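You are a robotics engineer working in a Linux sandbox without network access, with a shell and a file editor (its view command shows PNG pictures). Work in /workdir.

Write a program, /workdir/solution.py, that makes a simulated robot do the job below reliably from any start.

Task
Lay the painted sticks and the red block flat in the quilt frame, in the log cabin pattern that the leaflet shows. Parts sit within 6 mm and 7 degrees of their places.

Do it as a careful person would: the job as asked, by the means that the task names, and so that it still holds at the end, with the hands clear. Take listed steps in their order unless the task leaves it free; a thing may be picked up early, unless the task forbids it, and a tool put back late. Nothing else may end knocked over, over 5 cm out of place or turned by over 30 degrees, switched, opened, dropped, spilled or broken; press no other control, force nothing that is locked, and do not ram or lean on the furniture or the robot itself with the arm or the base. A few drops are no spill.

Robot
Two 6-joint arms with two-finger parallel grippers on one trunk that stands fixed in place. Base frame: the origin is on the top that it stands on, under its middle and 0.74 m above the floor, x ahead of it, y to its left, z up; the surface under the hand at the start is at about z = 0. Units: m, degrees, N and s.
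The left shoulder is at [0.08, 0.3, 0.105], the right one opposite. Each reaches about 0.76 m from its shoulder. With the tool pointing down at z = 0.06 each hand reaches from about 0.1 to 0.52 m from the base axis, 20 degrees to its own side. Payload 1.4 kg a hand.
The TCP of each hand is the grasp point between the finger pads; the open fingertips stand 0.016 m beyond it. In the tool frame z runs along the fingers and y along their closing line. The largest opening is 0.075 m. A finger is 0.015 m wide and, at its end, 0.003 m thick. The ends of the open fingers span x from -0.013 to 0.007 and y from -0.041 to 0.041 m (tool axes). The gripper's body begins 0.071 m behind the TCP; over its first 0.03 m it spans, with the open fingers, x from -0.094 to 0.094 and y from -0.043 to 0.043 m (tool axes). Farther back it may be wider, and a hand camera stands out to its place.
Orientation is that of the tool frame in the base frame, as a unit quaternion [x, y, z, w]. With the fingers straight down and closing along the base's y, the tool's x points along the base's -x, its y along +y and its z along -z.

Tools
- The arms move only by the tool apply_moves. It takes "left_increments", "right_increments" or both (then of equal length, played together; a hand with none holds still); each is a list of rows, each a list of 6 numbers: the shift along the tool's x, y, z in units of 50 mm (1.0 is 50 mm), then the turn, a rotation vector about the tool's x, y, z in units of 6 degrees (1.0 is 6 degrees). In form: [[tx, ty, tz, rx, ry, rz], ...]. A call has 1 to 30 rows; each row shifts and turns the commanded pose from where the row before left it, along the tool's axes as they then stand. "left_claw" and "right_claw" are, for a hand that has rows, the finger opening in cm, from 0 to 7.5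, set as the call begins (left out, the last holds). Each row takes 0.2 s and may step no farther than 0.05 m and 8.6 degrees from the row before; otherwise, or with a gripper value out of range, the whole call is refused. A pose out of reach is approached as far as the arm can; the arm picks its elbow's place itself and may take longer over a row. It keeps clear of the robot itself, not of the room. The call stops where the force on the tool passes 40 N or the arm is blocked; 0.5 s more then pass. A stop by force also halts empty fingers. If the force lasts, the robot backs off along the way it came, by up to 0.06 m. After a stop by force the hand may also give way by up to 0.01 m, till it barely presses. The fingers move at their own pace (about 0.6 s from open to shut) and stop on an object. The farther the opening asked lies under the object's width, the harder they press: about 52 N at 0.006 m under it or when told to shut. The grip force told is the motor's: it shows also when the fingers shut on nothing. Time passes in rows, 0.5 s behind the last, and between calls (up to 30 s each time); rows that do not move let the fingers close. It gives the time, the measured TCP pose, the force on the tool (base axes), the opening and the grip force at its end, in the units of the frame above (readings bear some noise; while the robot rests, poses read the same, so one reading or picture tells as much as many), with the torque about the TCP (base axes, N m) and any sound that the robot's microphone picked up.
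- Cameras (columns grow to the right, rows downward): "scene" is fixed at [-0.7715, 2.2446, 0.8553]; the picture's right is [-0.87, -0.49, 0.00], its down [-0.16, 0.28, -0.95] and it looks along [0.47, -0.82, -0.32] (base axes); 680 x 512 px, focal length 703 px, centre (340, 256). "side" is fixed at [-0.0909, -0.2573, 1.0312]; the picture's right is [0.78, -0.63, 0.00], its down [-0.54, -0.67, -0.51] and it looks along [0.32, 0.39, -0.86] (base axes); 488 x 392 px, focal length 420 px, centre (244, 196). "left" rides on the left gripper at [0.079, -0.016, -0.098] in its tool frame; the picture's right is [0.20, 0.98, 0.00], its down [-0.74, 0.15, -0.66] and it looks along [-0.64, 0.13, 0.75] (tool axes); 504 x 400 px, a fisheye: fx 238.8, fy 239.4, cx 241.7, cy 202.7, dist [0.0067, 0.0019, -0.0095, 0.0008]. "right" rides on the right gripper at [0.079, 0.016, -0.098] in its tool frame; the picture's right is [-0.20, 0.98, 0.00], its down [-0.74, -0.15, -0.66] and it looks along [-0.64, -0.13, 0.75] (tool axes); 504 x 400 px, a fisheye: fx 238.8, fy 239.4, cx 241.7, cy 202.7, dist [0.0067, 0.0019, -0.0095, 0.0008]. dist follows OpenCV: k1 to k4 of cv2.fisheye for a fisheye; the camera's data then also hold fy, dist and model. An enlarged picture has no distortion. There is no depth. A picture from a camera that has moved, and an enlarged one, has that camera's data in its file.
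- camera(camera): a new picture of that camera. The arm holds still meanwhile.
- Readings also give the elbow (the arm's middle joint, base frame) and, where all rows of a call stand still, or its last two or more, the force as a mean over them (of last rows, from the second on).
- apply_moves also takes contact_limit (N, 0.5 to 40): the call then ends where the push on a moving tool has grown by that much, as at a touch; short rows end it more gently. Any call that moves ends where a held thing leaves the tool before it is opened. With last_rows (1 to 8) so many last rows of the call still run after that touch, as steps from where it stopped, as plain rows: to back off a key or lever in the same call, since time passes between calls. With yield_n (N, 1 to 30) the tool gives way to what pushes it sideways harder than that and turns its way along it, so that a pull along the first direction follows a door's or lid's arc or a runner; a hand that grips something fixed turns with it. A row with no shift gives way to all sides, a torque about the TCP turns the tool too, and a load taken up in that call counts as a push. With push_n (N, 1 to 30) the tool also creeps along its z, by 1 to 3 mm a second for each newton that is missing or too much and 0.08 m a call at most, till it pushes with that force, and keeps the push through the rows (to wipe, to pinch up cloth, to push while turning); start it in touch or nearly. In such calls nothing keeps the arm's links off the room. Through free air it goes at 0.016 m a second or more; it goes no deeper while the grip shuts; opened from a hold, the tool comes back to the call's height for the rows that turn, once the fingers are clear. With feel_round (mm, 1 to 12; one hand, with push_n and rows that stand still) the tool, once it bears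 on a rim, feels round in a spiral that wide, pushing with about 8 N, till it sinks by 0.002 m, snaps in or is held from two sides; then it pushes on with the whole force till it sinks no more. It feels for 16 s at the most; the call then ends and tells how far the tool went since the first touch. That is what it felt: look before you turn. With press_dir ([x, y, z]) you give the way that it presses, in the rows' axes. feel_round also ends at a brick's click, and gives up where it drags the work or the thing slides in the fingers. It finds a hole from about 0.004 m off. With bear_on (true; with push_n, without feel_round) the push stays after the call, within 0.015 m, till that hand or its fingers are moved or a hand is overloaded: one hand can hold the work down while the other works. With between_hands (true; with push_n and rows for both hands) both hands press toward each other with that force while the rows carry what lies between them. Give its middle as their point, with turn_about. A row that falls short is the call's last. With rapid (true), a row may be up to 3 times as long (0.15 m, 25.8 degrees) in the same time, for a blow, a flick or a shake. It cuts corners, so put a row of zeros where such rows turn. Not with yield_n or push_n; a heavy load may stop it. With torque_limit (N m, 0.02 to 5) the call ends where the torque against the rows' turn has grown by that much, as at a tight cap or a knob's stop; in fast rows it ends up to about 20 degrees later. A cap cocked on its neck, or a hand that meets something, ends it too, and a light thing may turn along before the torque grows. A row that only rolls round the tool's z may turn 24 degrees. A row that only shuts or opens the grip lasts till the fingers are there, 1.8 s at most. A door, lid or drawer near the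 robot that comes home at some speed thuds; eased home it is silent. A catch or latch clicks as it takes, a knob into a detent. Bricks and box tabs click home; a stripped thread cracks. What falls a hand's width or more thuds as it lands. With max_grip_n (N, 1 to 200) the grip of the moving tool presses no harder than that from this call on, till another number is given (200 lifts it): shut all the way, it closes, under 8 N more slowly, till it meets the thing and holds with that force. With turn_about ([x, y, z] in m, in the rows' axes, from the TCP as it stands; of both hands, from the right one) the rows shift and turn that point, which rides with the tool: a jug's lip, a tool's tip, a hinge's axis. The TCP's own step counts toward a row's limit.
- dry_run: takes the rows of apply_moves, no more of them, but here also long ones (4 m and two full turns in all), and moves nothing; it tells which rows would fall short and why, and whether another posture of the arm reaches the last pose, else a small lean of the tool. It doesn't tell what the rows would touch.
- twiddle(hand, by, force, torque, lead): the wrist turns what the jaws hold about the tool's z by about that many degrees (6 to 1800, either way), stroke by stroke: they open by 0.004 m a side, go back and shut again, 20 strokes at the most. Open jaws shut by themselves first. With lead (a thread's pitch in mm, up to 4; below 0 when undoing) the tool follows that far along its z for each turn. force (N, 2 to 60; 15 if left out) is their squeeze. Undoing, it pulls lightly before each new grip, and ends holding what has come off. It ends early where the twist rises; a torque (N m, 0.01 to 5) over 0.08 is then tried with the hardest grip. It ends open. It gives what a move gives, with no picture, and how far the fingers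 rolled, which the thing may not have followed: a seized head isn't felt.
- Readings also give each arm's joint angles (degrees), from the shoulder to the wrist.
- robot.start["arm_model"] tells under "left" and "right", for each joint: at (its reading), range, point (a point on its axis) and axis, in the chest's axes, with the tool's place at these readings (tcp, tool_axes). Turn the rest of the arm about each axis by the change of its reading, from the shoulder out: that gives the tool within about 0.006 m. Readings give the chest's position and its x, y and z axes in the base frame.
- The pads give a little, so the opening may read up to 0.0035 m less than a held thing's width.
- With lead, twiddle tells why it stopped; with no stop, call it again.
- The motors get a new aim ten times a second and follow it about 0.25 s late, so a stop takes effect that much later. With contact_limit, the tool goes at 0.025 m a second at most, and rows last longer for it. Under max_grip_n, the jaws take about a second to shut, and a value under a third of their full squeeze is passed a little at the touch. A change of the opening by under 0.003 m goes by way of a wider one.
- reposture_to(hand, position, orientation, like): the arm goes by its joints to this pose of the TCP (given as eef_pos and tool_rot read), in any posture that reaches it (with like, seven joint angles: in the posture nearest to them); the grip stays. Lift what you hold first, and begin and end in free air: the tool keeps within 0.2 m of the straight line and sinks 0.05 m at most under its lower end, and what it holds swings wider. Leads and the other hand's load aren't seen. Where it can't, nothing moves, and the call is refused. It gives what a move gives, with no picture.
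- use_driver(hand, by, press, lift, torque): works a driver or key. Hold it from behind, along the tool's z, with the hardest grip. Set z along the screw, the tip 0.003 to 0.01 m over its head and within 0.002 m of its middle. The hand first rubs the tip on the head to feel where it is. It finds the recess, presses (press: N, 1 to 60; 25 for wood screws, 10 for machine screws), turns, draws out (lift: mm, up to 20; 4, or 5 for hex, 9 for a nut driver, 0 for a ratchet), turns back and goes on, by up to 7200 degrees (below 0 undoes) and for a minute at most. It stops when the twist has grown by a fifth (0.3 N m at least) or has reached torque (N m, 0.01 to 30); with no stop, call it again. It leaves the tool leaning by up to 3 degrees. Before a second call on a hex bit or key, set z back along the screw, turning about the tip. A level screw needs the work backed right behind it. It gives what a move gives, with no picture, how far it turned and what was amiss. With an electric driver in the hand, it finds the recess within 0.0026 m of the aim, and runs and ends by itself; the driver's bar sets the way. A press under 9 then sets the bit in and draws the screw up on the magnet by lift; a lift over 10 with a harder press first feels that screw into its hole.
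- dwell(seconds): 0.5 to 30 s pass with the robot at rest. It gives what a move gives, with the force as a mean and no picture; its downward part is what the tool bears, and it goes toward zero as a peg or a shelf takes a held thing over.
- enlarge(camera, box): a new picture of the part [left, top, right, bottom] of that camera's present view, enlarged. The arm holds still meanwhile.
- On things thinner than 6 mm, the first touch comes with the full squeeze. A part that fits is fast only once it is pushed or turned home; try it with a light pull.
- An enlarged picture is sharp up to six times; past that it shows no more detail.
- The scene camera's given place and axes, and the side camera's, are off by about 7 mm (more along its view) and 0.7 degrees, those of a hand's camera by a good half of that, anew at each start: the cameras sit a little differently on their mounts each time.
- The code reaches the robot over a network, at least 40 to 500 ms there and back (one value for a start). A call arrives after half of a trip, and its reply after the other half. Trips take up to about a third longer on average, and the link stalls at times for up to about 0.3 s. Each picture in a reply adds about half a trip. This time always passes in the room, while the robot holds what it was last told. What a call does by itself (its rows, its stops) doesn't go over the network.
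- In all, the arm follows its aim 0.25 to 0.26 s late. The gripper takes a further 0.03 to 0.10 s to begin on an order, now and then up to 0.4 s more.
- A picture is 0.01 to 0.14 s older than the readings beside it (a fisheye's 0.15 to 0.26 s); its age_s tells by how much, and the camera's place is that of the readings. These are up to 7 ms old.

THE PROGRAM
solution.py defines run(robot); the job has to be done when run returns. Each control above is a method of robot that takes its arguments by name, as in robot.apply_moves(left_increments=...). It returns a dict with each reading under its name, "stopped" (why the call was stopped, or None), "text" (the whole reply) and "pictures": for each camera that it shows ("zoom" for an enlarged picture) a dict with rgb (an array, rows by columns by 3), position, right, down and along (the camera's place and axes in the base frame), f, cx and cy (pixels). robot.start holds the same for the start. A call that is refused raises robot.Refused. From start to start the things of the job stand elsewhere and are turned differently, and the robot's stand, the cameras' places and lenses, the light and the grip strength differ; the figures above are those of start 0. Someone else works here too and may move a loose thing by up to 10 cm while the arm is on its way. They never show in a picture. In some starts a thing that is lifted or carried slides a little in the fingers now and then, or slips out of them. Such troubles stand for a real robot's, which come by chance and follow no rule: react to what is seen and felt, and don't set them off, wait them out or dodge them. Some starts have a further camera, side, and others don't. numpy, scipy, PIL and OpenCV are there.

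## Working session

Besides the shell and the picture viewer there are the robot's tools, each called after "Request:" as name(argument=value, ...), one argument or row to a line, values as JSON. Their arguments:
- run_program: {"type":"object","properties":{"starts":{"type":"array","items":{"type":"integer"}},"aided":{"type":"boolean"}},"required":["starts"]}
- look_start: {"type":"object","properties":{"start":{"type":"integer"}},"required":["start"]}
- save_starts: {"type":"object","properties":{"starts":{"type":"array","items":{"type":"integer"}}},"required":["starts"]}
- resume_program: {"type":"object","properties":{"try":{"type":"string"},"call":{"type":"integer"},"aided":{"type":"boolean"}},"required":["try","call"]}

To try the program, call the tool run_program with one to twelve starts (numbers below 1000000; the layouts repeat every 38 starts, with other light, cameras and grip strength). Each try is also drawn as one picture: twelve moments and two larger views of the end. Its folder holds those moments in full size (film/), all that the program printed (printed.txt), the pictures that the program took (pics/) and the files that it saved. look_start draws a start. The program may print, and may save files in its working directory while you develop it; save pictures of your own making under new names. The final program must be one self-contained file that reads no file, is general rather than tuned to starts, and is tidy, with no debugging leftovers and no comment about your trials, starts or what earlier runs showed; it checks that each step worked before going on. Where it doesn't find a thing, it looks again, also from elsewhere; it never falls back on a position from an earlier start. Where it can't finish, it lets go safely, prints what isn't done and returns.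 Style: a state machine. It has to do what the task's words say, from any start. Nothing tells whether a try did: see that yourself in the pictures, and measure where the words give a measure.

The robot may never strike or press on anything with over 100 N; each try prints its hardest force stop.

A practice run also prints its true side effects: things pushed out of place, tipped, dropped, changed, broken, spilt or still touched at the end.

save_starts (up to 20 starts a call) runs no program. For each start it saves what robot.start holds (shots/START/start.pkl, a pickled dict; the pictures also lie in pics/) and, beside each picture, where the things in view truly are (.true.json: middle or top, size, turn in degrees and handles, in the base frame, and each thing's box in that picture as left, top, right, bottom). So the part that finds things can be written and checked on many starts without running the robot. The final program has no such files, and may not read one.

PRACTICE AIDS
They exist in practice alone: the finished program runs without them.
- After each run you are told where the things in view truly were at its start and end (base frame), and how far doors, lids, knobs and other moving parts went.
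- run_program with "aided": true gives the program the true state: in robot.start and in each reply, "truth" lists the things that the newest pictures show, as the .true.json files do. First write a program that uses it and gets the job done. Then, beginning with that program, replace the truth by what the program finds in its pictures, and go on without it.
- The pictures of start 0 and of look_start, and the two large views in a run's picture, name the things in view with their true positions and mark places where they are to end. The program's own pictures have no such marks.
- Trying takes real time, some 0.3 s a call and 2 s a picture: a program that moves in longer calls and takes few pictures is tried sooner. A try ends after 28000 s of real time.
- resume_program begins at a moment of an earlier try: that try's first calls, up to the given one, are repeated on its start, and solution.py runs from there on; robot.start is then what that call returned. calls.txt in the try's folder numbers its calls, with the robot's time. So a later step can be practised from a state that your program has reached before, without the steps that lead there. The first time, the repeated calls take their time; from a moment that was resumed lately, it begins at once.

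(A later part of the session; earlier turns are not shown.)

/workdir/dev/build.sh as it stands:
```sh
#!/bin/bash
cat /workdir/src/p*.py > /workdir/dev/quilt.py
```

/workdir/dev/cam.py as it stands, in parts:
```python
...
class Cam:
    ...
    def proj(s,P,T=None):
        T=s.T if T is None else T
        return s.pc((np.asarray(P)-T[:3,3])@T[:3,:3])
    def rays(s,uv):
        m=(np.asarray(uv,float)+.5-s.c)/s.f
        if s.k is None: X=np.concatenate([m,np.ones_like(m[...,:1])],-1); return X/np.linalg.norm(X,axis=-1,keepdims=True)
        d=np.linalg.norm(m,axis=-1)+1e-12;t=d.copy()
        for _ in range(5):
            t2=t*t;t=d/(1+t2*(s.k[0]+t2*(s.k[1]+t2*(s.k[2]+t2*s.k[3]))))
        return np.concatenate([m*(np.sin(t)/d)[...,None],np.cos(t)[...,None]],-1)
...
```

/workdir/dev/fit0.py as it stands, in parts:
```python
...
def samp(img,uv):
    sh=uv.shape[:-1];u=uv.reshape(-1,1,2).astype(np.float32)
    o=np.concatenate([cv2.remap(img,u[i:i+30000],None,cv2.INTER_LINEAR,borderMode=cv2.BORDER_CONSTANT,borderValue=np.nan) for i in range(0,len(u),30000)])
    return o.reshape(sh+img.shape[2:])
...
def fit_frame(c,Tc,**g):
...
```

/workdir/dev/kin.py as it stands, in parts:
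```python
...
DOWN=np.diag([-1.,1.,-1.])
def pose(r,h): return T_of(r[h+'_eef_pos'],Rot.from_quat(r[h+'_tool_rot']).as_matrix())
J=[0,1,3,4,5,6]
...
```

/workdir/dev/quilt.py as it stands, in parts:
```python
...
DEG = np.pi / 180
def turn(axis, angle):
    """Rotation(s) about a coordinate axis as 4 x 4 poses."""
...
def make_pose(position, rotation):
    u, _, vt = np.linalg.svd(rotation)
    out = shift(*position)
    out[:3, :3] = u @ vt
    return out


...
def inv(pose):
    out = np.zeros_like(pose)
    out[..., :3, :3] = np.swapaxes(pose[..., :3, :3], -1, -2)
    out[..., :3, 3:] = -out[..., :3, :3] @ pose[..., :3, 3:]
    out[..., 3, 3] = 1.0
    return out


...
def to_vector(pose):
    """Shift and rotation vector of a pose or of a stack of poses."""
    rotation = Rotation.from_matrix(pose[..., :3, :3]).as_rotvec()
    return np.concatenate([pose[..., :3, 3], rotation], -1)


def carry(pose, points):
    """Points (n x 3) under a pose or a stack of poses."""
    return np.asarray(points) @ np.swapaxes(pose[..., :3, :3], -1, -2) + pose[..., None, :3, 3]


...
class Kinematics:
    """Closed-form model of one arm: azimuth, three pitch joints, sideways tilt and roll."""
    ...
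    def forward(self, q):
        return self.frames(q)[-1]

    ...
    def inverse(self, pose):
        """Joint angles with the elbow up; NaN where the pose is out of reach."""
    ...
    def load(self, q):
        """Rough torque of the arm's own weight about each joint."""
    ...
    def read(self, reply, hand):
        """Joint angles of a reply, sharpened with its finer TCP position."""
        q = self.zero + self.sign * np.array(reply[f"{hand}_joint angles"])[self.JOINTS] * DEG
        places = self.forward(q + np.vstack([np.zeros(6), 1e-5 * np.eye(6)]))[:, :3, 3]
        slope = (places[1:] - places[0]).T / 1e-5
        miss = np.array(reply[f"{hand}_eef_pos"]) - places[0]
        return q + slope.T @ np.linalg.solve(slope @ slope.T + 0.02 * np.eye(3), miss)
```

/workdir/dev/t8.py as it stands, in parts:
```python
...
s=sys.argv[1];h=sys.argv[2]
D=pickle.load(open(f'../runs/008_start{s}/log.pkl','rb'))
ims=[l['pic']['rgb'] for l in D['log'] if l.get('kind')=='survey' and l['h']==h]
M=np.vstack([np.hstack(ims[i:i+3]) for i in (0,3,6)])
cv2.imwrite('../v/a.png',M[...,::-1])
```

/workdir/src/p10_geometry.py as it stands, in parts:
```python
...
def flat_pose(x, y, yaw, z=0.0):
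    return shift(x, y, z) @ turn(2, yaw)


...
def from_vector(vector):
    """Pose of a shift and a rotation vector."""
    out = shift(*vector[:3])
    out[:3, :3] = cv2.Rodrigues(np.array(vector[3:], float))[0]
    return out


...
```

View /workdir/v/a.png

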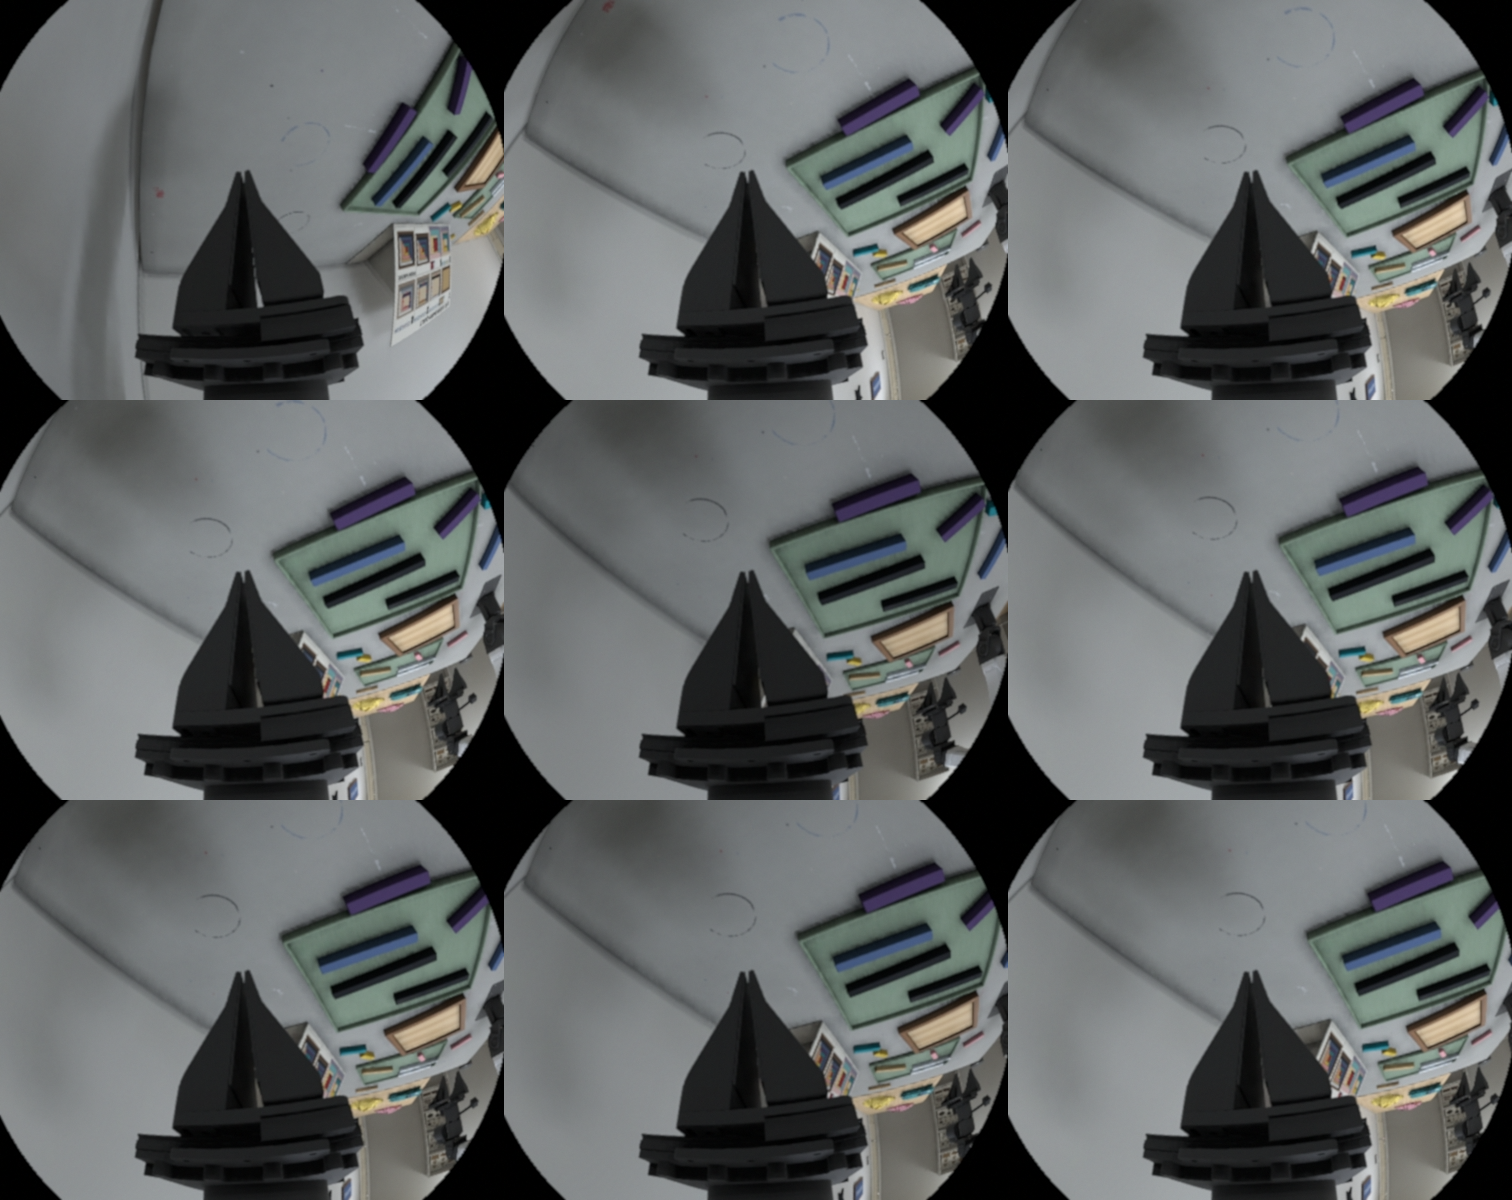

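```bash
cd /workdir/dev && ./build.sh && python3 - <<'E'
import pickle,numpy as np,json,glob,collections
from quilt import *
np.set_printoptions(precision=3,suppress=True,linewidth=170)
names=collections.defaultdict(list)
for s in range(38):
    for f in glob.glob(f'../shots/{s}/pics/*.true.json'):
        T=json.load(open(f));T=T if isinstance(T,list) else T['things']
        for t in T: names[t['name']].append((s,t))
for n,v in names.items(): print(n,len({s for s,_ in v}),v[0][1].get('size'))
K=[]
for s in range(38):
    st=pickle.load(open(f'../shots/{s}/start.pkl','rb'))
    for h in ('left','right'):
        p=st['pictures'][h];k=Kinematics(st,h);m=inv(k.forward(k.read(st,h)))@make_pose(p['position'],np.c_[p['right'],p['down'],p['along']])
        K.append([p['f'],p['fy'],p['cx'],p['cy'],*p['rgb'].shape[:2],*m[:3,3]*1e3*[1,1 if h=='left' else -1,1],p['model']=='fisheye'])
K=np.array(K);print(K.min(0),K.max(0));print({k:v for k,v in p.items() if k!='rgb'})
D=pickle.load(open('../runs/008_start1/log.pkl','rb'));k=Kinematics(D['start'],'left');M=[]
for l in D['log']:
    if l.get('h')=='left' and 'pic' in l:
        p=l['pic'];M.append(inv(k.forward(k.read(l['r'],'left')))@make_pose(p['position'],np.c_[p['right'],p['down'],p['along']]))
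v=to_vector(inv(M[0])@np.array(M));print((v-v.mean(0))*np.r_[[1e3]*3,[1/DEG]*3])
nm=collections.Counter()
for f in glob.glob('../runs/008_*/log.pkl'):
    for l in pickle.load(open(f,'rb'))['log']:
        for t in l.get('truth') or []:
            if 'stick' not in t['name'] and 'block' not in t['name']:
                if not nm[t['name']]: print(t)
                nm[t['name']]+=1
print(nm)
E
```

```text
quilt frame 38 [0.213, 0.213, 0.02]
red block 37 [0.036, 0.036, 0.018]
short yellow stick 38 [0.036, 0.018, 0.018]
long yellow stick 38 [0.054, 0.018, 0.018]
short teal stick 38 [0.054, 0.018, 0.018]
long teal stick 38 [0.072, 0.018, 0.018]
short pink stick 38 [0.072, 0.018, 0.018]
long pink stick 38 [0.09, 0.018, 0.018]
short purple stick 38 [0.09, 0.018, 0.018]
long purple stick 38 [0.108, 0.018, 0.018]
short beige stick 38 [0.108, 0.018, 0.018]
long beige stick 38 [0.126, 0.018, 0.018]
short blue stick 38 [0.126, 0.018, 0.018]
long blue stick 38 [0.144, 0.018, 0.018]
short white stick 38 [0.144, 0.018, 0.018]
long white stick 38 [0.162, 0.018, 0.018]
short black stick 1 [0.162, 0.018, 0.018]
[238.8   239.4   241.7   202.7   400.    504.     75.265 -17.797 -98.29    1.   ] [238.8   239.4   241.7   202.7   400.    504.     79.914 -14.944 -93.336   1.   ]
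{'position': array([ 0.32 , -0.28 ,  0.228]), 'right': array([0.203, 0.979, 0.004]), 'down': array([ 0.75 , -0.158,  0.642]), 'along': array([ 0.63 , -0.127, -0.766]), 'f': 238.8, 'cx': 241.7, 'cy': 202.7, 'fy': 239.4, 'dist': array([ 0.007,  0.002, -0.009,  0.001]), 'model': 'fisheye', 'age_s': 0.171}
[[ 0.03  -0.17  -0.164  0.056 -0.014 -0.073]
 [ 0.105  0.48   0.378 -0.024 -0.077  0.128]
 [ 0.183  0.204  0.149  0.046 -0.12   0.088]
 [-0.257 -0.073 -0.029  0.007 -0.142  0.069]
 [-0.444  0.326 -0.165  0.034 -0.174  0.11 ]
 [-0.218 -0.178 -0.34   0.03   0.089  0.019]
 [ 0.483  0.126  0.268 -0.05   0.171 -0.056]
 [ 0.768  0.447  0.191 -0.03   0.151 -0.088]
 [ 0.533  0.447  0.291 -0.109  0.255 -0.07 ]
 [-0.609 -0.273 -0.065  0.071 -0.077  0.074]
 [-0.001 -0.472 -0.396  0.021 -0.097  0.071]
 [-0.479 -0.134 -0.051  0.052 -0.065 -0.004]
 [ 0.398 -0.123 -0.214  0.057  0.01  -0.039]
 [-0.251  0.333 -0.117 -0.014  0.051 -0.141]
 [-0.14  -0.669  0.527 -0.164 -0.002 -0.007]
 [-0.1   -0.273 -0.262  0.016  0.039 -0.079]]
{'name': 'quilt frame', 'centre': [0.33, -0.121, 0.01], 'size': [0.213, 0.213, 0.02], 'yaw': -95.0, 'tilt': 0, 'foot_top_z': [0.0, 0.02]}
Counter({'quilt frame': 384})
```

```bash
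cd /workdir/dev && python3 - <<'E'
import pickle,numpy as np,json,glob,collections
from quilt import *
np.set_printoptions(precision=2,suppress=True,linewidth=190)
U=np.r_[[1e3]*3,[1/DEG]*3]
for s in (1,14):
    D=pickle.load(open(f'../runs/008_start{s}/log.pkl','rb'));h='left';k=Kinematics(D['start'],h);M=[];R=[];Q=[];ages=[]
    for l in D['log']:
        if l.get('h')==h and 'pic' in l:
            p=l['pic'];r=l['r'];tool=make_pose(r[h+'_eef_pos'],Rotation.from_quat(r[h+'_tool_rot']).as_matrix())
            q=k.zero+k.sign*np.array(r[h+'_joint angles'])[k.JOINTS]*DEG
            M.append(inv(tool)@make_pose(p['position'],np.c_[p['right'],p['down'],p['along']]));R.append(to_vector(inv(tool)@k.forward(q))*U);Q.append((k.inverse(tool)-q)/DEG)
    v=to_vector(inv(M[0])@np.array(M));print(np.c_[(v-v.mean(0))*U,R,Q])
print(repr(p['position']),repr(p['right']),r[h+'_eef_pos'],r[h+'_tool_rot'],[repr(float(x)) for x in p['right']])
E
```

```text
[[-0.02 -0.19 -0.2   0.05 -0.   -0.08  0.14 -0.18 -0.12 -0.   -0.01 -0.07 -0.03  0.03 -0.01 -0.03 -0.01  0.05]
 [ 0.25  0.73  0.38  0.08 -0.17  0.12 -0.12 -0.34 -0.07  0.13  0.06  0.02  0.06 -0.05  0.06 -0.14  0.04  0.04]
 [-0.    0.15  0.14  0.   -0.05 -0.   -0.14 -0.2  -0.16 -0.   -0.07 -0.14 -0.01  0.03  0.02 -0.04 -0.06  0.13]
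 [-0.54  0.16 -0.02  0.11 -0.06  0.15 -0.04 -0.71  0.3   0.05  0.12 -0.04  0.1   0.09 -0.18  0.03  0.11  0.13]
 [-0.47  0.32 -0.17  0.01 -0.16 -0.03 -0.2   0.04 -0.21  0.03 -0.07 -0.13 -0.01 -0.05  0.12 -0.08 -0.07  0.12]
 [ 0.01 -0.26 -0.38 -0.    0.   -0.01  0.24  0.18 -0.12  0.06 -0.03 -0.02 -0.05  0.15 -0.25  0.12 -0.08 -0.03]
 [ 0.49  0.36  0.33  0.05  0.17  0.02 -0.23  0.09  0.15 -0.04  0.06  0.01  0.   -0.22  0.36 -0.2   0.04 -0.  ]
 [ 0.76  0.28  0.16 -0.08  0.17 -0.    0.48  0.17  0.34 -0.1   0.07 -0.    0.02  0.1  -0.27  0.1   0.11  0.02]
 [ 0.71  0.49  0.3  -0.09  0.18 -0.01  0.02 -0.11  0.07  0.03  0.02  0.06  0.01 -0.02  0.01 -0.01 -0.03 -0.06]
 [-0.72 -0.33 -0.08  0.05 -0.02  0.1   0.18 -0.07  0.03 -0.05  0.01 -0.06  0.03  0.04 -0.05  0.01  0.06  0.08]
 [-0.11 -0.37 -0.38  0.07 -0.04  0.03  0.02  0.04  0.01 -0.01  0.04 -0.12 -0.   -0.04  0.05 -0.03  0.03  0.11]
 [-0.45 -0.13 -0.06  0.05 -0.08 -0.08  0.09 -0.24  0.03  0.1  -0.02 -0.09 -0.02 -0.04  0.07 -0.12 -0.03  0.09]
 [ 0.45 -0.33 -0.27 -0.02  0.   -0.02  0.45  0.08 -0.02 -0.03 -0.01 -0.03  0.    0.11 -0.13  0.03  0.04  0.04]
 [-0.26  0.23 -0.12 -0.05  0.05 -0.14  0.22 -0.15  0.08 -0.   -0.02 -0.01  0.06  0.02 -0.03  0.03  0.02  0.07]
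 [-0.03 -0.68  0.57 -0.18 -0.02  0.02 -0.22  0.5   0.32 -0.12 -0.03 -0.04 -0.02 -0.01 -0.06 -0.04  0.05  0.01]
 [-0.08 -0.45 -0.2  -0.06  0.03 -0.03 -0.15 -0.07  0.26 -0.04 -0.07  0.01  0.04  0.03 -0.08  0.13  0.05  0.03]]
[[-0.31 -0.38 -0.55  0.05 -0.07 -0.1  -0.28 -0.14 -0.35  0.07  0.03  0.06  0.08 -0.04  0.11 -0.15  0.02  0.02]
 [-0.41  0.62  0.77 -0.05 -0.19  0.18 -0.04 -0.1  -0.29 -0.01 -0.03 -0.02 -0.01  0.03  0.04 -0.06 -0.03  0.01]
 [-0.32  0.5   0.15 -0.05 -0.07  0.04 -0.18 -0.5  -0.06  0.13  0.02 -0.05  0.05 -0.03  0.04 -0.14  0.    0.1 ]
 [ 0.13  0.29  0.26 -0.02  0.05  0.08 -0.06 -0.21  0.13  0.1   0.02 -0.06  0.02 -0.06  0.03 -0.07  0.01  0.09]
 [ 0.35  0.37  0.2   0.03 -0.1   0.24 -0.02  0.36 -0.19 -0.07  0.02  0.12  0.01 -0.    0.04  0.02  0.03 -0.11]
 [ 0.04 -0.2   0.02 -0.05  0.03  0.01 -0.17 -0.33 -0.32  0.03 -0.03  0.02  0.04 -0.04  0.16 -0.08 -0.01  0.01]
 [ 0.84  0.06  0.06 -0.1   0.22 -0.09 -0.06 -0.02  0.31 -0.01  0.07  0.02  0.01 -0.15  0.19 -0.11  0.02 -0.01]
 [ 0.88 -0.18  0.02  0.03  0.19 -0.04  0.1  -0.14  0.34  0.04  0.13  0.08  0.01 -0.18  0.23 -0.18 -0.03 -0.06]
 [ 0.59  0.   -0.13 -0.02  0.31 -0.03 -0.2   0.03 -0.18 -0.12 -0.02  0.01  0.05 -0.06  0.16 -0.07  0.14  0.03]
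 [-0.9  -0.68  0.03 -0.04 -0.21  0.09  0.04  0.31  0.31  0.03  0.09 -0.   -0.07 -0.07  0.03 -0.04 -0.05 -0.06]
 [-0.35 -0.21  0.39  0.01  0.01 -0.04 -0.22 -0.19  0.43  0.11  0.03 -0.03 -0.01 -0.12  0.04 -0.01 -0.07  0.05]
 [ 0.4  -0.37 -0.48 -0.   -0.01  0.16 -0.4   0.35 -0.29 -0.04 -0.08  0.09  0.02 -0.02  0.1  -0.04 -0.07 -0.06]
 [-0.29  0.41 -0.06  0.01  0.05 -0.08 -0.46  0.19 -0.2  -0.05  0.06 -0.05 -0.03 -0.14  0.23 -0.15  0.03  0.03]
 [ 0.28  0.64 -0.26  0.27 -0.13 -0.32 -0.3   0.13 -0.34  0.02  0.   -0.04 -0.08  0.    0.07 -0.07 -0.04 -0.04]
 [-0.7  -0.7  -0.41  0.01 -0.06 -0.    0.18 -0.24 -0.12 -0.01 -0.04  0.12  0.05 -0.08  0.15 -0.08  0.04 -0.07]
 [-0.2  -0.17 -0.   -0.07 -0.02 -0.08 -0.25 -0.02  0.06  0.08 -0.03 -0.05 -0.04 -0.    0.01  0.05 -0.07 -0.01]]
array([0.16, 0.08, 0.18]) array([0.54, 0.82, 0.19]) [0.2435, 0.0452, 0.0871] [0.382, 0.919, 0.09, 0.043] ['0.5356', '0.8226', '0.1907']
```

```bash
cd /workdir/dev && python3 -c "import scipy,cv2,numpy;print(scipy.__version__,cv2.__version__,numpy.__version__)" && cat > t9.py <<'E'
# prototype frame fits on runs/008 -> calibrated camera poses (for statistics only)
import pickle,sys,glob
import fit0,quilt as Q
from cam import *
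from scipy.optimize import least_squares
np.set_printoptions(precision=2,suppress=True,linewidth=170)
OUT={}
for s in (1,7,12,14,18,22,28,33,37,0):
  D=pickle.load(open(f'../runs/008_start{s}/log.pkl','rb'))
  for h in ('left','right'):
    k=Q.Kinematics(D['start'],h);L=[l for l in D['log'] if l.get('h')==h and 'pic' in l];O=[]
    m0=Q.inv(k.forward(k.read(D['start'],h)))@Cam(D['start']['pictures'][h]).T
    for l in L:
        l['c']=c=Cam(l['pic']);l['qr']=k.read(l['r'],h);l['qp']=k.inverse(c.T@Q.inv(m0));l['tr']=np.sign(l['qs'][-1]-l['qs'][-2])
        t=[t for t in l['truth'] if t['name']=='quilt frame']
        if not t: continue
        F=Q.flat_pose(*t[0]['centre'][:2],np.radians(t[0]['yaw']))
        if np.linalg.norm(F[:3,3]-c.T[:3,3])>.45: continue
        try: Tc,m,r=fit0.fit_frame(c,Q.inv(F)@c.T)
        except Exception as e: continue
        if len(r)>90 and np.median(np.abs(r))<.25: l['F']=F;l['m']=[x[np.abs(r)<.6] for x in m];O.append(l)
    if len(O)<4: print(s,h,len(O));continue
    for key in ('qr','qp'):
        def cam(x,l):
            q=l[key]+np.radians(x[:6]+k.load(l[key])*np.r_[0,x[15:18],x[17],0]-l['tr']*x[18:24])
            return Q.from_vector(np.r_[0,0,x[24]/1e3,np.radians(x[25:27]),0])@k.forward(q)@m0@Q.from_vector(np.r_[x[6:9]/1e3,np.radians(x[9:12])])
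        def rs(x,l):
            P,q,n,K,N=l['m'];return ((l['c'].proj(P,Q.inv(l['F']@Q.flat_pose(x[12]/1e3,x[13]/1e3,np.radians(x[14])))@cam(x,l))-q)*n).sum(1)
        res=lambda x:np.concatenate([rs(x,l)/np.sqrt(len(l['m'][0]))*5 for l in O]+[x[:6]/4,x[6:9]/4,x[9:12]/.4,x[12:15]/.4,x[15:18]/.3,x[18:24]/.2,x[24:27]/[3,.5,.5]])
        x=least_squares(res,np.zeros(27),max_nfev=8).x
        e=np.mean([np.sqrt(np.mean(rs(x,l)**2)) for l in O])
        print(s,h[0],len(O),key,'%.2f'%e,x[:6],x[6:12],x[15:18],x[18:24],x[24:])
    if e<.7 and len(O)>5: OUT[s,h]=[cam(x,l) for l in L]
pickle.dump(OUT,open('cams.pkl','wb'))
E
time python3 t9.py
```

```text
1.16.1 4.12.0 2.3.5
1 l 9 qr 0.48 [ 0.73  2.65 -1.93  0.45 -0.62  1.64] [-0.43 -2.98 -2.13  0.07 -0.01  0.03] [-0.16  0.31  0.57] [0.3  0.04 0.04 0.13 0.1  0.02] [ 5.61  0.1  -0.72]
1 l 9 qp 0.49 [ 0.7   3.14 -1.45 -0.07 -0.58  1.53] [-0.4  -2.08 -3.84 -0.    0.08  0.11] [-0.21  0.29  0.5 ] [0.35 0.05 0.07 0.15 0.1  0.04] [ 6.54  0.09 -0.68]
1 r 9 qr 0.25 [ 1.31  0.77 -0.15 -0.99  2.54  0.24] [-2.8   1.69  0.65 -0.66 -0.12 -0.02] [ 0.05 -0.04  0.2 ] [ 0.1  -0.01 -0.01  0.07  0.13  0.09] [-1.66  0.14 -0.8 ]
1 r 9 qp 0.22 [ 1.22  1.01 -0.44 -1.22  2.54  0.28] [-2.63  1.34  0.52 -0.59 -0.21 -0.1 ] [-0.01  0.04  0.15] [ 0.16 -0.05 -0.02  0.03  0.08  0.11] [-0.61  0.05 -0.63]
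7 l 9 qr 0.50 [ 1.72  2.58 -0.51  5.13 -0.6  -4.74] [-3.76 -3.71  3.05 -0.08 -0.2  -0.13] [-0.06 -0.38  0.53] [ 0.15  0.06 -0.02  0.4   0.05  0.32] [-2.45  0.31 -1.16]
7 l 9 qp 0.51 [ 1.75  2.8  -1.17  5.29 -0.46 -4.8 ] [-3.07 -3.84  3.68  0.02 -0.19 -0.14] [-0.08 -0.31  0.69] [ 0.15  0.05 -0.03  0.36  0.03  0.34] [-3.23  0.36 -1.32]
7 r 11 qr 0.72 [-1.13  0.3   3.67 -1.45 -2.16  0.3 ] [ 6.19  4.72 -2.94  0.55 -0.12 -0.27] [-0.01 -0.43  0.59] [ 0.19  0.11  0.04 -0.04  0.16  0.07] [-0.55  0.21 -0.25]
7 r 11 qp 0.78 [-1.08  1.03  3.59 -1.62 -2.05  0.34] [ 5.34  3.73 -3.82  0.54 -0.08 -0.21] [-0.04 -0.44  0.66] [ 0.19  0.14  0.05 -0.05  0.19  0.11] [ 1.    0.31 -0.36]
12 l 10 qr 0.44 [ 2.24 -0.15  3.12 -1.78  4.95  1.4 ] [-1.37  3.55 -5.75 -0.03 -0.15 -0.07] [ 0.01 -0.41  0.07] [ 0.1  -0.16 -0.07 -0.04  0.1   0.35] [-1.82 -0.32 -0.69]
12 l 10 qp 0.44 [ 2.15 -0.11  3.05 -1.71  4.89  1.4 ] [-1.29  2.76 -5.98 -0.18 -0.16 -0.08] [ 0.01 -0.42 -0.03] [ 0.15 -0.21 -0.09 -0.06  0.14  0.39] [-1.49 -0.28 -0.58]
12 right 0
14 l 11 qr 0.36 [ 0.07 -0.82  1.36 -1.    0.38 -1.45] [ 2.38 -0.3  -1.24  0.31  0.13  0.03] [ 0.1  -0.11  0.43] [-0.01 -0.01 -0.06  0.06  0.01 -0.06] [-3.37  0.08 -0.58]
14 l 11 qp 0.36 [ 0.06 -0.9   1.86 -0.83  0.31 -1.44] [ 1.78 -0.47 -0.41  0.18  0.15  0.06] [ 0.08 -0.21  0.41] [0.07 0.03 0.01 0.07 0.07 0.02] [-3.23  0.06 -0.43]
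14 right 2
18 l 10 qr 0.43 [ 0.45  0.92 -0.86  0.95  0.87  1.29] [-0.43  0.55 -0.95 -0.14 -0.09 -0.05] [-0.05  0.02  0.08] [ 0.13  0.07  0.04  0.01 -0.04  0.  ] [-8.58  0.32  0.03]
18 l 10 qp 0.45 [ 0.35  1.02 -0.55  0.9   0.75  1.29] [-0.65 -0.17 -0.62 -0.18 -0.08 -0.03] [-0.06 -0.04  0.07] [ 0.17  0.04  0.05  0.   -0.05  0.03] [-7.11  0.16  0.01]
18 right 0
22 l 11 qr 0.52 [ 1.85  2.07 -3.29  1.91  1.39 -2.2 ] [ 3.81 -4.08 -6.34 -1.09  0.17  0.03] [-0.12  0.44  0.48] [ 0.3   0.06  0.1   0.   -0.03  0.1 ] [-1.25  0.19 -0.16]
22 l 11 qp 0.47 [ 1.89  1.76 -2.81  2.15  1.47 -2.19] [ 3.19 -4.1  -6.08 -1.12  0.21  0.07] [-0.11  0.33  0.42] [ 0.32  0.1   0.1  -0.02 -0.03  0.08] [-1.52  0.19  0.03]
22 r 6 qr 0.24 [ 0.77 -1.07  0.25  0.09  1.19  4.08] [-2.46  4.45 -0.41  0.05 -0.32 -0.15] [ 0.05 -0.02  0.11] [ 0.18  0.03  0.07 -0.02  0.01  0.02] [-0.44  0.06 -0.15]
22 r 6 qp 0.23 [ 0.69 -1.57  0.8   0.04  1.04  4.19] [-2.54  4.89 -0.94  0.07 -0.4  -0.21] [ 0.07 -0.02  0.15] [ 0.27  0.04  0.11 -0.   -0.    0.01] [-0.95  0.15 -0.13]
28 l 10 qr 0.52 [ 2.12  0.27 -1.58  2.41  1.82 -1.24] [ 0.23 -0.29 -0.9   0.16 -0.04 -0.06] [-0.05  0.12  0.29] [ 0.03  0.14  0.1   0.03 -0.26  0.05] [-5.48  0.64  0.91]
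28 l 10 qp 0.57 [ 2.07  0.15 -0.65  2.07  1.75 -1.4 ] [ 0.85  0.59 -2.44  0.1  -0.09 -0.12] [-0.03 -0.01  0.06] [ 0.07  0.14  0.14  0.01 -0.27  0.03] [-4.96  0.56  1.07]
28 right 0
33 l 9 qr 0.62 [ 1.28  2.5  -0.64  0.86  1.4  -0.98] [-1.61  1.72  0.55 -0.63  0.11  0.13] [-0.08  0.02  0.03] [ 0.24  0.02 -0.02  0.02  0.12 -0.27] [-4.35  0.4  -0.19]
33 l 9 qp 0.53 [ 1.39  2.77 -1.66  1.73  1.44 -0.8 ] [-1.19 -0.06  2.5  -0.49  0.06  0.08] [-0.15  0.05  0.26] [ 0.22 -0.03 -0.01 -0.02  0.11 -0.1 ] [-5.79  0.38 -0.14]
33 right 0
37 l 10 qr 0.56 [ 0.48 -1.28  1.6  -2.33  0.46 -0.44] [-0.88  6.19 -5.13  0.14 -0.04 -0.02] [ 0.11 -0.01  0.07] [ 0.18 -0.05 -0.07 -0.02  0.12  0.33] [-2.07 -0.33 -0.53]
37 l 10 qp 0.55 [ 0.38 -1.15  1.41 -2.29  0.4  -0.46] [-0.43  5.27 -4.3   0.16 -0.09 -0.07] [0.12 0.01 0.09] [ 0.2  -0.07 -0.07  0.    0.15  0.34] [-1.23 -0.31 -0.62]
37 right 0
0 l 10 qr 0.37 [ 1.42 -0.55 -0.17 -1.01  2.13 -1.65] [ 2.05  0.84  0.52 -0.42  0.24  0.12] [0.1  0.14 0.36] [ 0.03  0.11  0.08  0.01  0.08 -0.08] [-1.99  0.06 -0.76]
0 l 10 qp 0.47 [ 1.21 -1.    0.16 -1.28  1.98 -1.86] [ 2.5   2.63 -1.21 -0.29  0.16  0.04] [0.15 0.12 0.25] [ 0.11  0.07  0.05  0.02  0.05 -0.09] [-2.97 -0.01 -0.62]
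0 right 0
real	1m18.003s
user	1m36.107s
sys	0m0.655s
```

```bash
cd /workdir/dev && cat > t10.py <<'E'
import pickle,sys,glob,collections
import quilt as Q,fit0
from cam import *
import matplotlib;matplotlib.use('Agg');import matplotlib.pyplot as plt
np.set_printoptions(precision=2,suppress=True,linewidth=170)
C=pickle.load(open('cams.pkl','rb'));S=collections.defaultdict(list);TB=[]
uv=np.stack(np.meshgrid(np.arange(4,504,6),np.arange(4,400,6)),-1).reshape(-1,2)
for (s,h),cams in C.items():
    D=pickle.load(open(f'../runs/008_start{s}/log.pkl','rb'));L=[l for l in D['log'] if l.get('h')==h and 'pic' in l]
    for l,T in zip(L,cams):
        c=Cam(l['pic']);im=c.rgb.astype(np.float32);d=c.rays(uv)@T[:3,:3].T;P=T[:3,3]-d*T[2,3]/d[:,2:]
        col=im[uv[:,1],uv[:,0]];m=col.mean(1)
        ok=(d[:,2]<-.3)&(P[:,0]>0)&(P[:,0]<.7)&(m>70)&(np.ptp(col,axis=1)<.13*m)
        if ok.sum()<50: continue
        tb=np.median(col[ok],0);TB.append(np.r_[s,tb,np.percentile(m[ok],[5,95])/tb.mean(),ok.sum()])
        tool=T@Q.inv(Q.inv(Q.make_pose(l['r'][h+'_eef_pos'],Q.Rotation.from_quat(l['r'][h+'_tool_rot']).as_matrix()))@c.T)
        def add(n,Pw):
            u=c.proj(Pw,T);g=(np.abs(u[:,0]-242)<215)&(u[:,1]>3)&((u[:,1]<140)|(np.abs(u[:,0]-242)>130))&(np.hypot(*(u-c.c).T)<245)&(u[:,1]<395)
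            if g.sum()>=max(1,len(g)//2): S[n].append(np.r_[np.median(fit0.samp(im,u[g]),0)/tb,tb.mean()])
        for t in l['truth']:
            X=Q.flat_pose(*t['centre'][:2],np.radians(t['yaw']),t['centre'][2]);a=np.array(t['size'])/2
            if np.linalg.norm(X[:3,3]-T[:3,3])>.33: continue
            if t['name']=='quilt frame':
                for p in np.random.uniform(-.06,.06,(4,2)): add('floor',Q.carry(X,[[*p,.001]]))
                for k in range(4): add('rim',Q.carry(X@Q.turn(2,k*np.pi/2),[[.099,y,.01] for y in (-.05,0,.05)]))
                continue
            n=t['name'].replace('short ','').replace('long ','').split()[0];xs=np.linspace(-.6,.6,5)*a[0]
            add(n,Q.carry(X,np.c_[xs,0*xs,0*xs+a[2]]))
            cy=(Q.inv(X)@T)[:3,3]
            if abs(cy[1])>.09: add(n+'_side',Q.carry(X,np.c_[xs,0*xs+np.sign(cy[1])*a[1],0*xs]))
        g=(d[:,2]<-.3)&(col[:,1]/tb[1]>1.05*np.maximum(col[:,0]/tb[0],col[:,2]/tb[2]))&(m>30)
        if g.sum()>200: S['tray'].append(np.r_[np.median(col[g],0)/tb,tb.mean()])
        S['grip'].append(np.r_[np.median(im[330:390,200:280].reshape(-1,3),0)/tb,tb.mean()])
TB=np.array(TB)
for s in np.unique(TB[:,0]): v=TB[TB[:,0]==s];print(s,np.median(v[:,1:],0),v[:,2].min(),v[:,2].max(),v[:,-1].min())
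fig,ax=plt.subplots(1,2,figsize=(16,8))
for n in sorted(S):
    v=np.array(S[n]);print(n.ljust(12),len(v),np.median(v[:,:3],0),np.percentile(v[:,:3].mean(1),[2,10,90,98]))
    u=v[:,:3]/v[:,:3].sum(1)[:,None];cl=np.clip(np.median(v[:,:3],0)*.55,0,.85)
    ax[0].scatter(u[:,0]-u[:,2],u[:,1]-1/3,s=8,color=cl,marker='x' if 'side' in n else 'o');ax[1].scatter(v[:,3],v[:,:3].mean(1),s=8,color=cl,marker='x' if 'side' in n else 'o')
plt.tight_layout();plt.savefig('../v/a.png',dpi=80)
E
python3 t10.py
```

```text
Traceback (most recent call last):
  File "/workdir/dev/t10.py", line 4, in <module>
    import matplotlib;matplotlib.use('Agg');import matplotlib.pyplot as plt
    ^^^^^^^^^^^^^^^^^
ModuleNotFoundError: No module named 'matplotlib'
```

View /workdir/v/a.png

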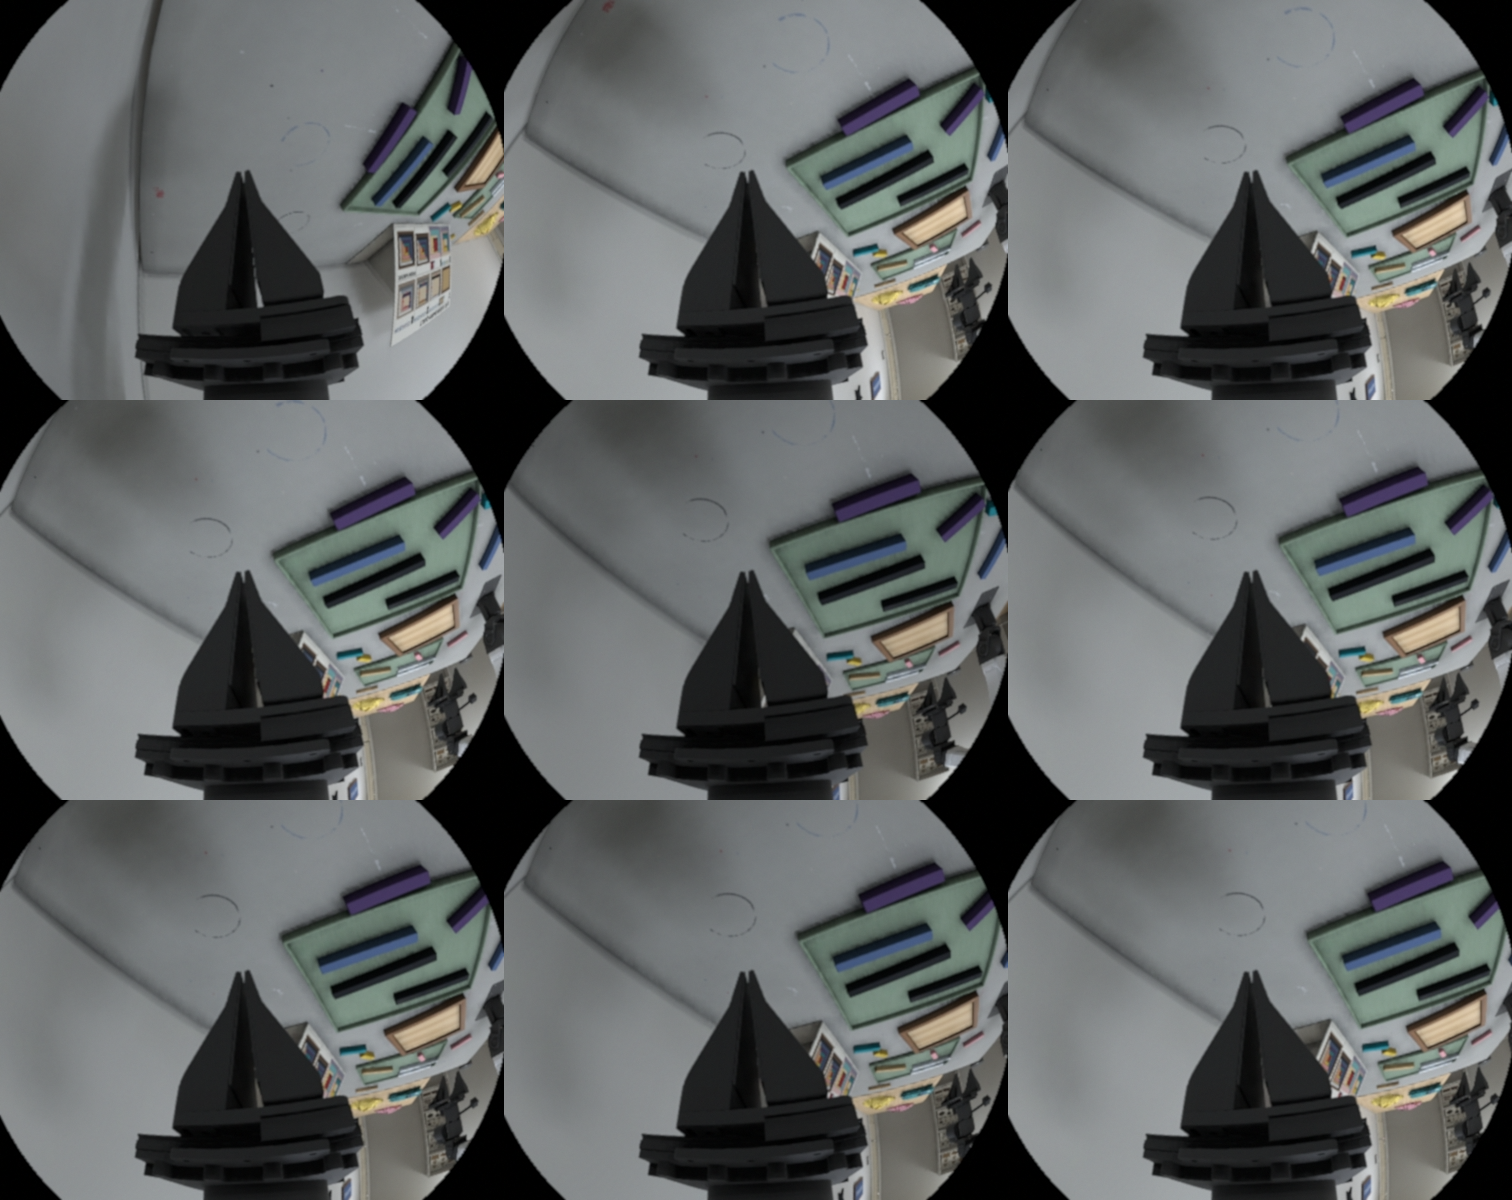

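```bash
cd /workdir/dev && python3 - <<'E'
s=open('t10.py').read()
s=s.replace("import matplotlib;matplotlib.use('Agg');import matplotlib.pyplot as plt\n","")
s=s[:s.index('fig,ax')]+'''
I=np.full((600,1000,3),255,np.uint8)
for x in np.arange(-.5,.8,.1): cv2.line(I,(int(400+x*750),0),(int(400+x*750),600),(225,225,225) if abs(x)>.01 else (150,150,150))
for y in np.arange(-.3,.3,.1): cv2.line(I,(0,int(220-y*1400)),(1000,int(220-y*1400)),(225,225,225) if abs(y)>.01 else (150,150,150))
for n in sorted(S):
    v=np.array(S[n]);print(n.ljust(12),len(v),np.median(v[:,:3],0),np.percentile(v[:,:3].mean(1),[5,15,85,95]))
    u=v[:,:3]/v[:,:3].sum(1)[:,None];cl=[int(x) for x in np.clip(np.median(v[:,:3],0)*140,0,215)[::-1]]
    for a in u:
        p=(int(400+(a[0]-a[2])*750),int(220-(a[1]-1/3)*1400))
        cv2.drawMarker(I,p,cl,cv2.MARKER_TILTED_CROSS,5) if 'side' in n else cv2.circle(I,p,2,cl,-1)
cv2.imwrite('../v/b.png',I)
'''
open('t10.py','w').write(s)
E
python3 t10.py
```

```text
0.0 [ 147.    153.5   158.25    0.64    1.14 1305.5 ] 136.0 184.0 502.0
1.0 [ 142.    138.5   133.5     0.73    1.13 1327.  ] 110.0 163.0 550.0
7.0 [ 147.5   148.    144.5     0.68    1.12 1380.5 ] 135.0 164.0 116.0
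12.0 [150.5  143.5  133.5    0.67   1.11 474.  ] 128.0 160.0 119.0
14.0 [ 133.    137.5   136.      0.7     1.17 1206.5 ] 131.0 170.0 673.0
18.0 [ 141.5   138.    129.      0.7     1.17 1229.  ] 126.0 156.0 627.0
22.0 [ 137.5   132.    128.5     0.67    1.14 1114.5 ] 116.0 146.0 436.0
28.0 [ 154.25  153.    144.      0.66    1.21 1136.  ] 133.0 164.0 722.0
33.0 [ 129.   133.   133.5    0.7    1.2 1263.5] 117.0 142.0 731.0
37.0 [ 145.    142.    134.5     0.7     1.14 1322.  ] 127.0 155.0 855.0
beige        29 [1.19 1.03 0.78] [0.62 0.71 1.15 1.2 ]
beige_side   13 [0.61 0.53 0.4 ] [0.36 0.38 0.93 1.07]
blue         17 [0.58 0.72 1.01] [0.68 0.72 0.85 0.86]
blue_side    16 [0.27 0.32 0.38] [0.23 0.25 0.62 0.7 ]
floor        208 [1.3  1.13 0.91] [0.81 0.89 1.23 1.28]
grip         192 [0.2 0.2 0.2] [0.14 0.17 0.24 0.26]
pink         35 [1.45 1.06 1.14] [1.01 1.09 1.32 1.39]
pink_side    22 [0.74 0.54 0.56] [0.39 0.53 0.94 1.15]
purple       23 [0.56 0.43 0.75] [0.5  0.52 0.62 0.63]
purple_side  12 [0.19 0.15 0.23] [0.14 0.15 0.26 0.32]
red          13 [1.07 0.23 0.3 ] [0.44 0.5  0.59 0.59]
red_side     8 [0.43 0.08 0.1 ] [0.17 0.18 0.24 0.54]
rim          266 [0.86 0.65 0.5 ] [0.54 0.58 0.75 0.79]
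teal         30 [0.3  0.95 1.06] [0.7  0.72 0.79 0.8 ]
teal_side    14 [0.08 0.37 0.4 ] [0.22 0.26 0.33 0.47]
tray         174 [0.84 0.95 0.84] [0.76 0.8  0.93 0.96]
white        22 [1.43 1.44 1.52] [1.31 1.38 1.58 1.63]
white_side   13 [0.61 0.62 0.64] [0.43 0.46 0.87 1.05]
yellow       31 [1.42 1.23 0.55] [0.97 0.99 1.17 1.2 ]
yellow_side  18 [0.58 0.5  0.22] [0.38 0.39 0.55 0.66]
```

View /workdir/v/b.png

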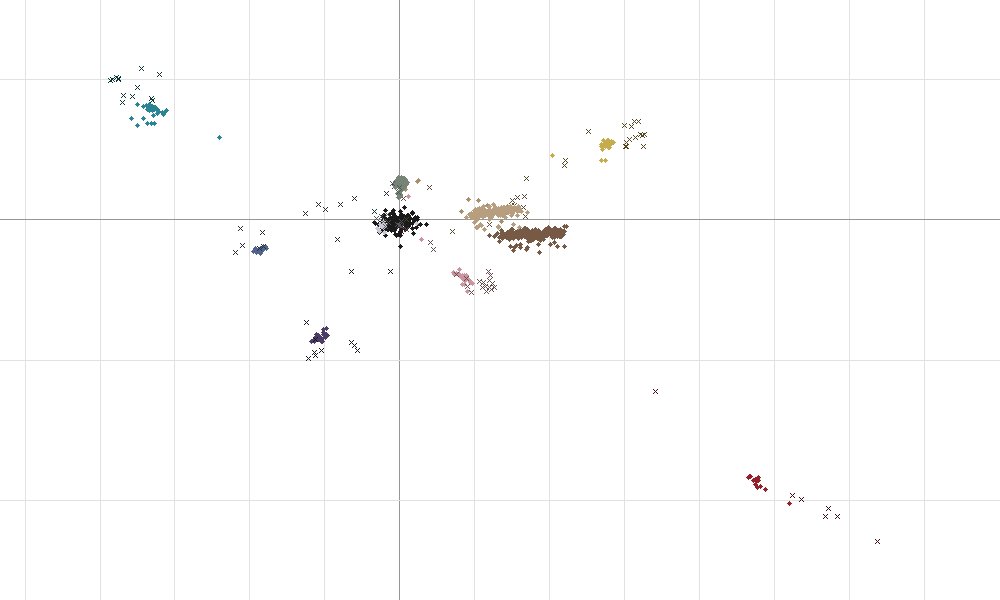

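```bash
cd /workdir/dev && python3 - <<'E'
import pickle,cv2,numpy as np
def get(s,h,kind): return [l['pic']['rgb'] for l in pickle.load(open(f'../runs/008_start{s}/log.pkl','rb'))['log'] if l.get('kind')==kind and l['h']==h]
a=get(1,'right','survey');b=get(1,'left','survey');c=get(1,'left','cal');d=get(7,'right','cal')
up=lambda i:cv2.resize(i,(504,400),interpolation=cv2.INTER_NEAREST if i.shape[0]<150 else cv2.INTER_LINEAR)
M=np.vstack([np.hstack([a[3],up(a[3][20:120,170:296]),up(b[3][0:100,170:296])]),np.hstack([c[0],np.max(c,0),up(np.max(d,0)[150:280,150:340])])])
cv2.imwrite('../v/a.png',M[...,::-1])
E
```

```text
(no output)
```

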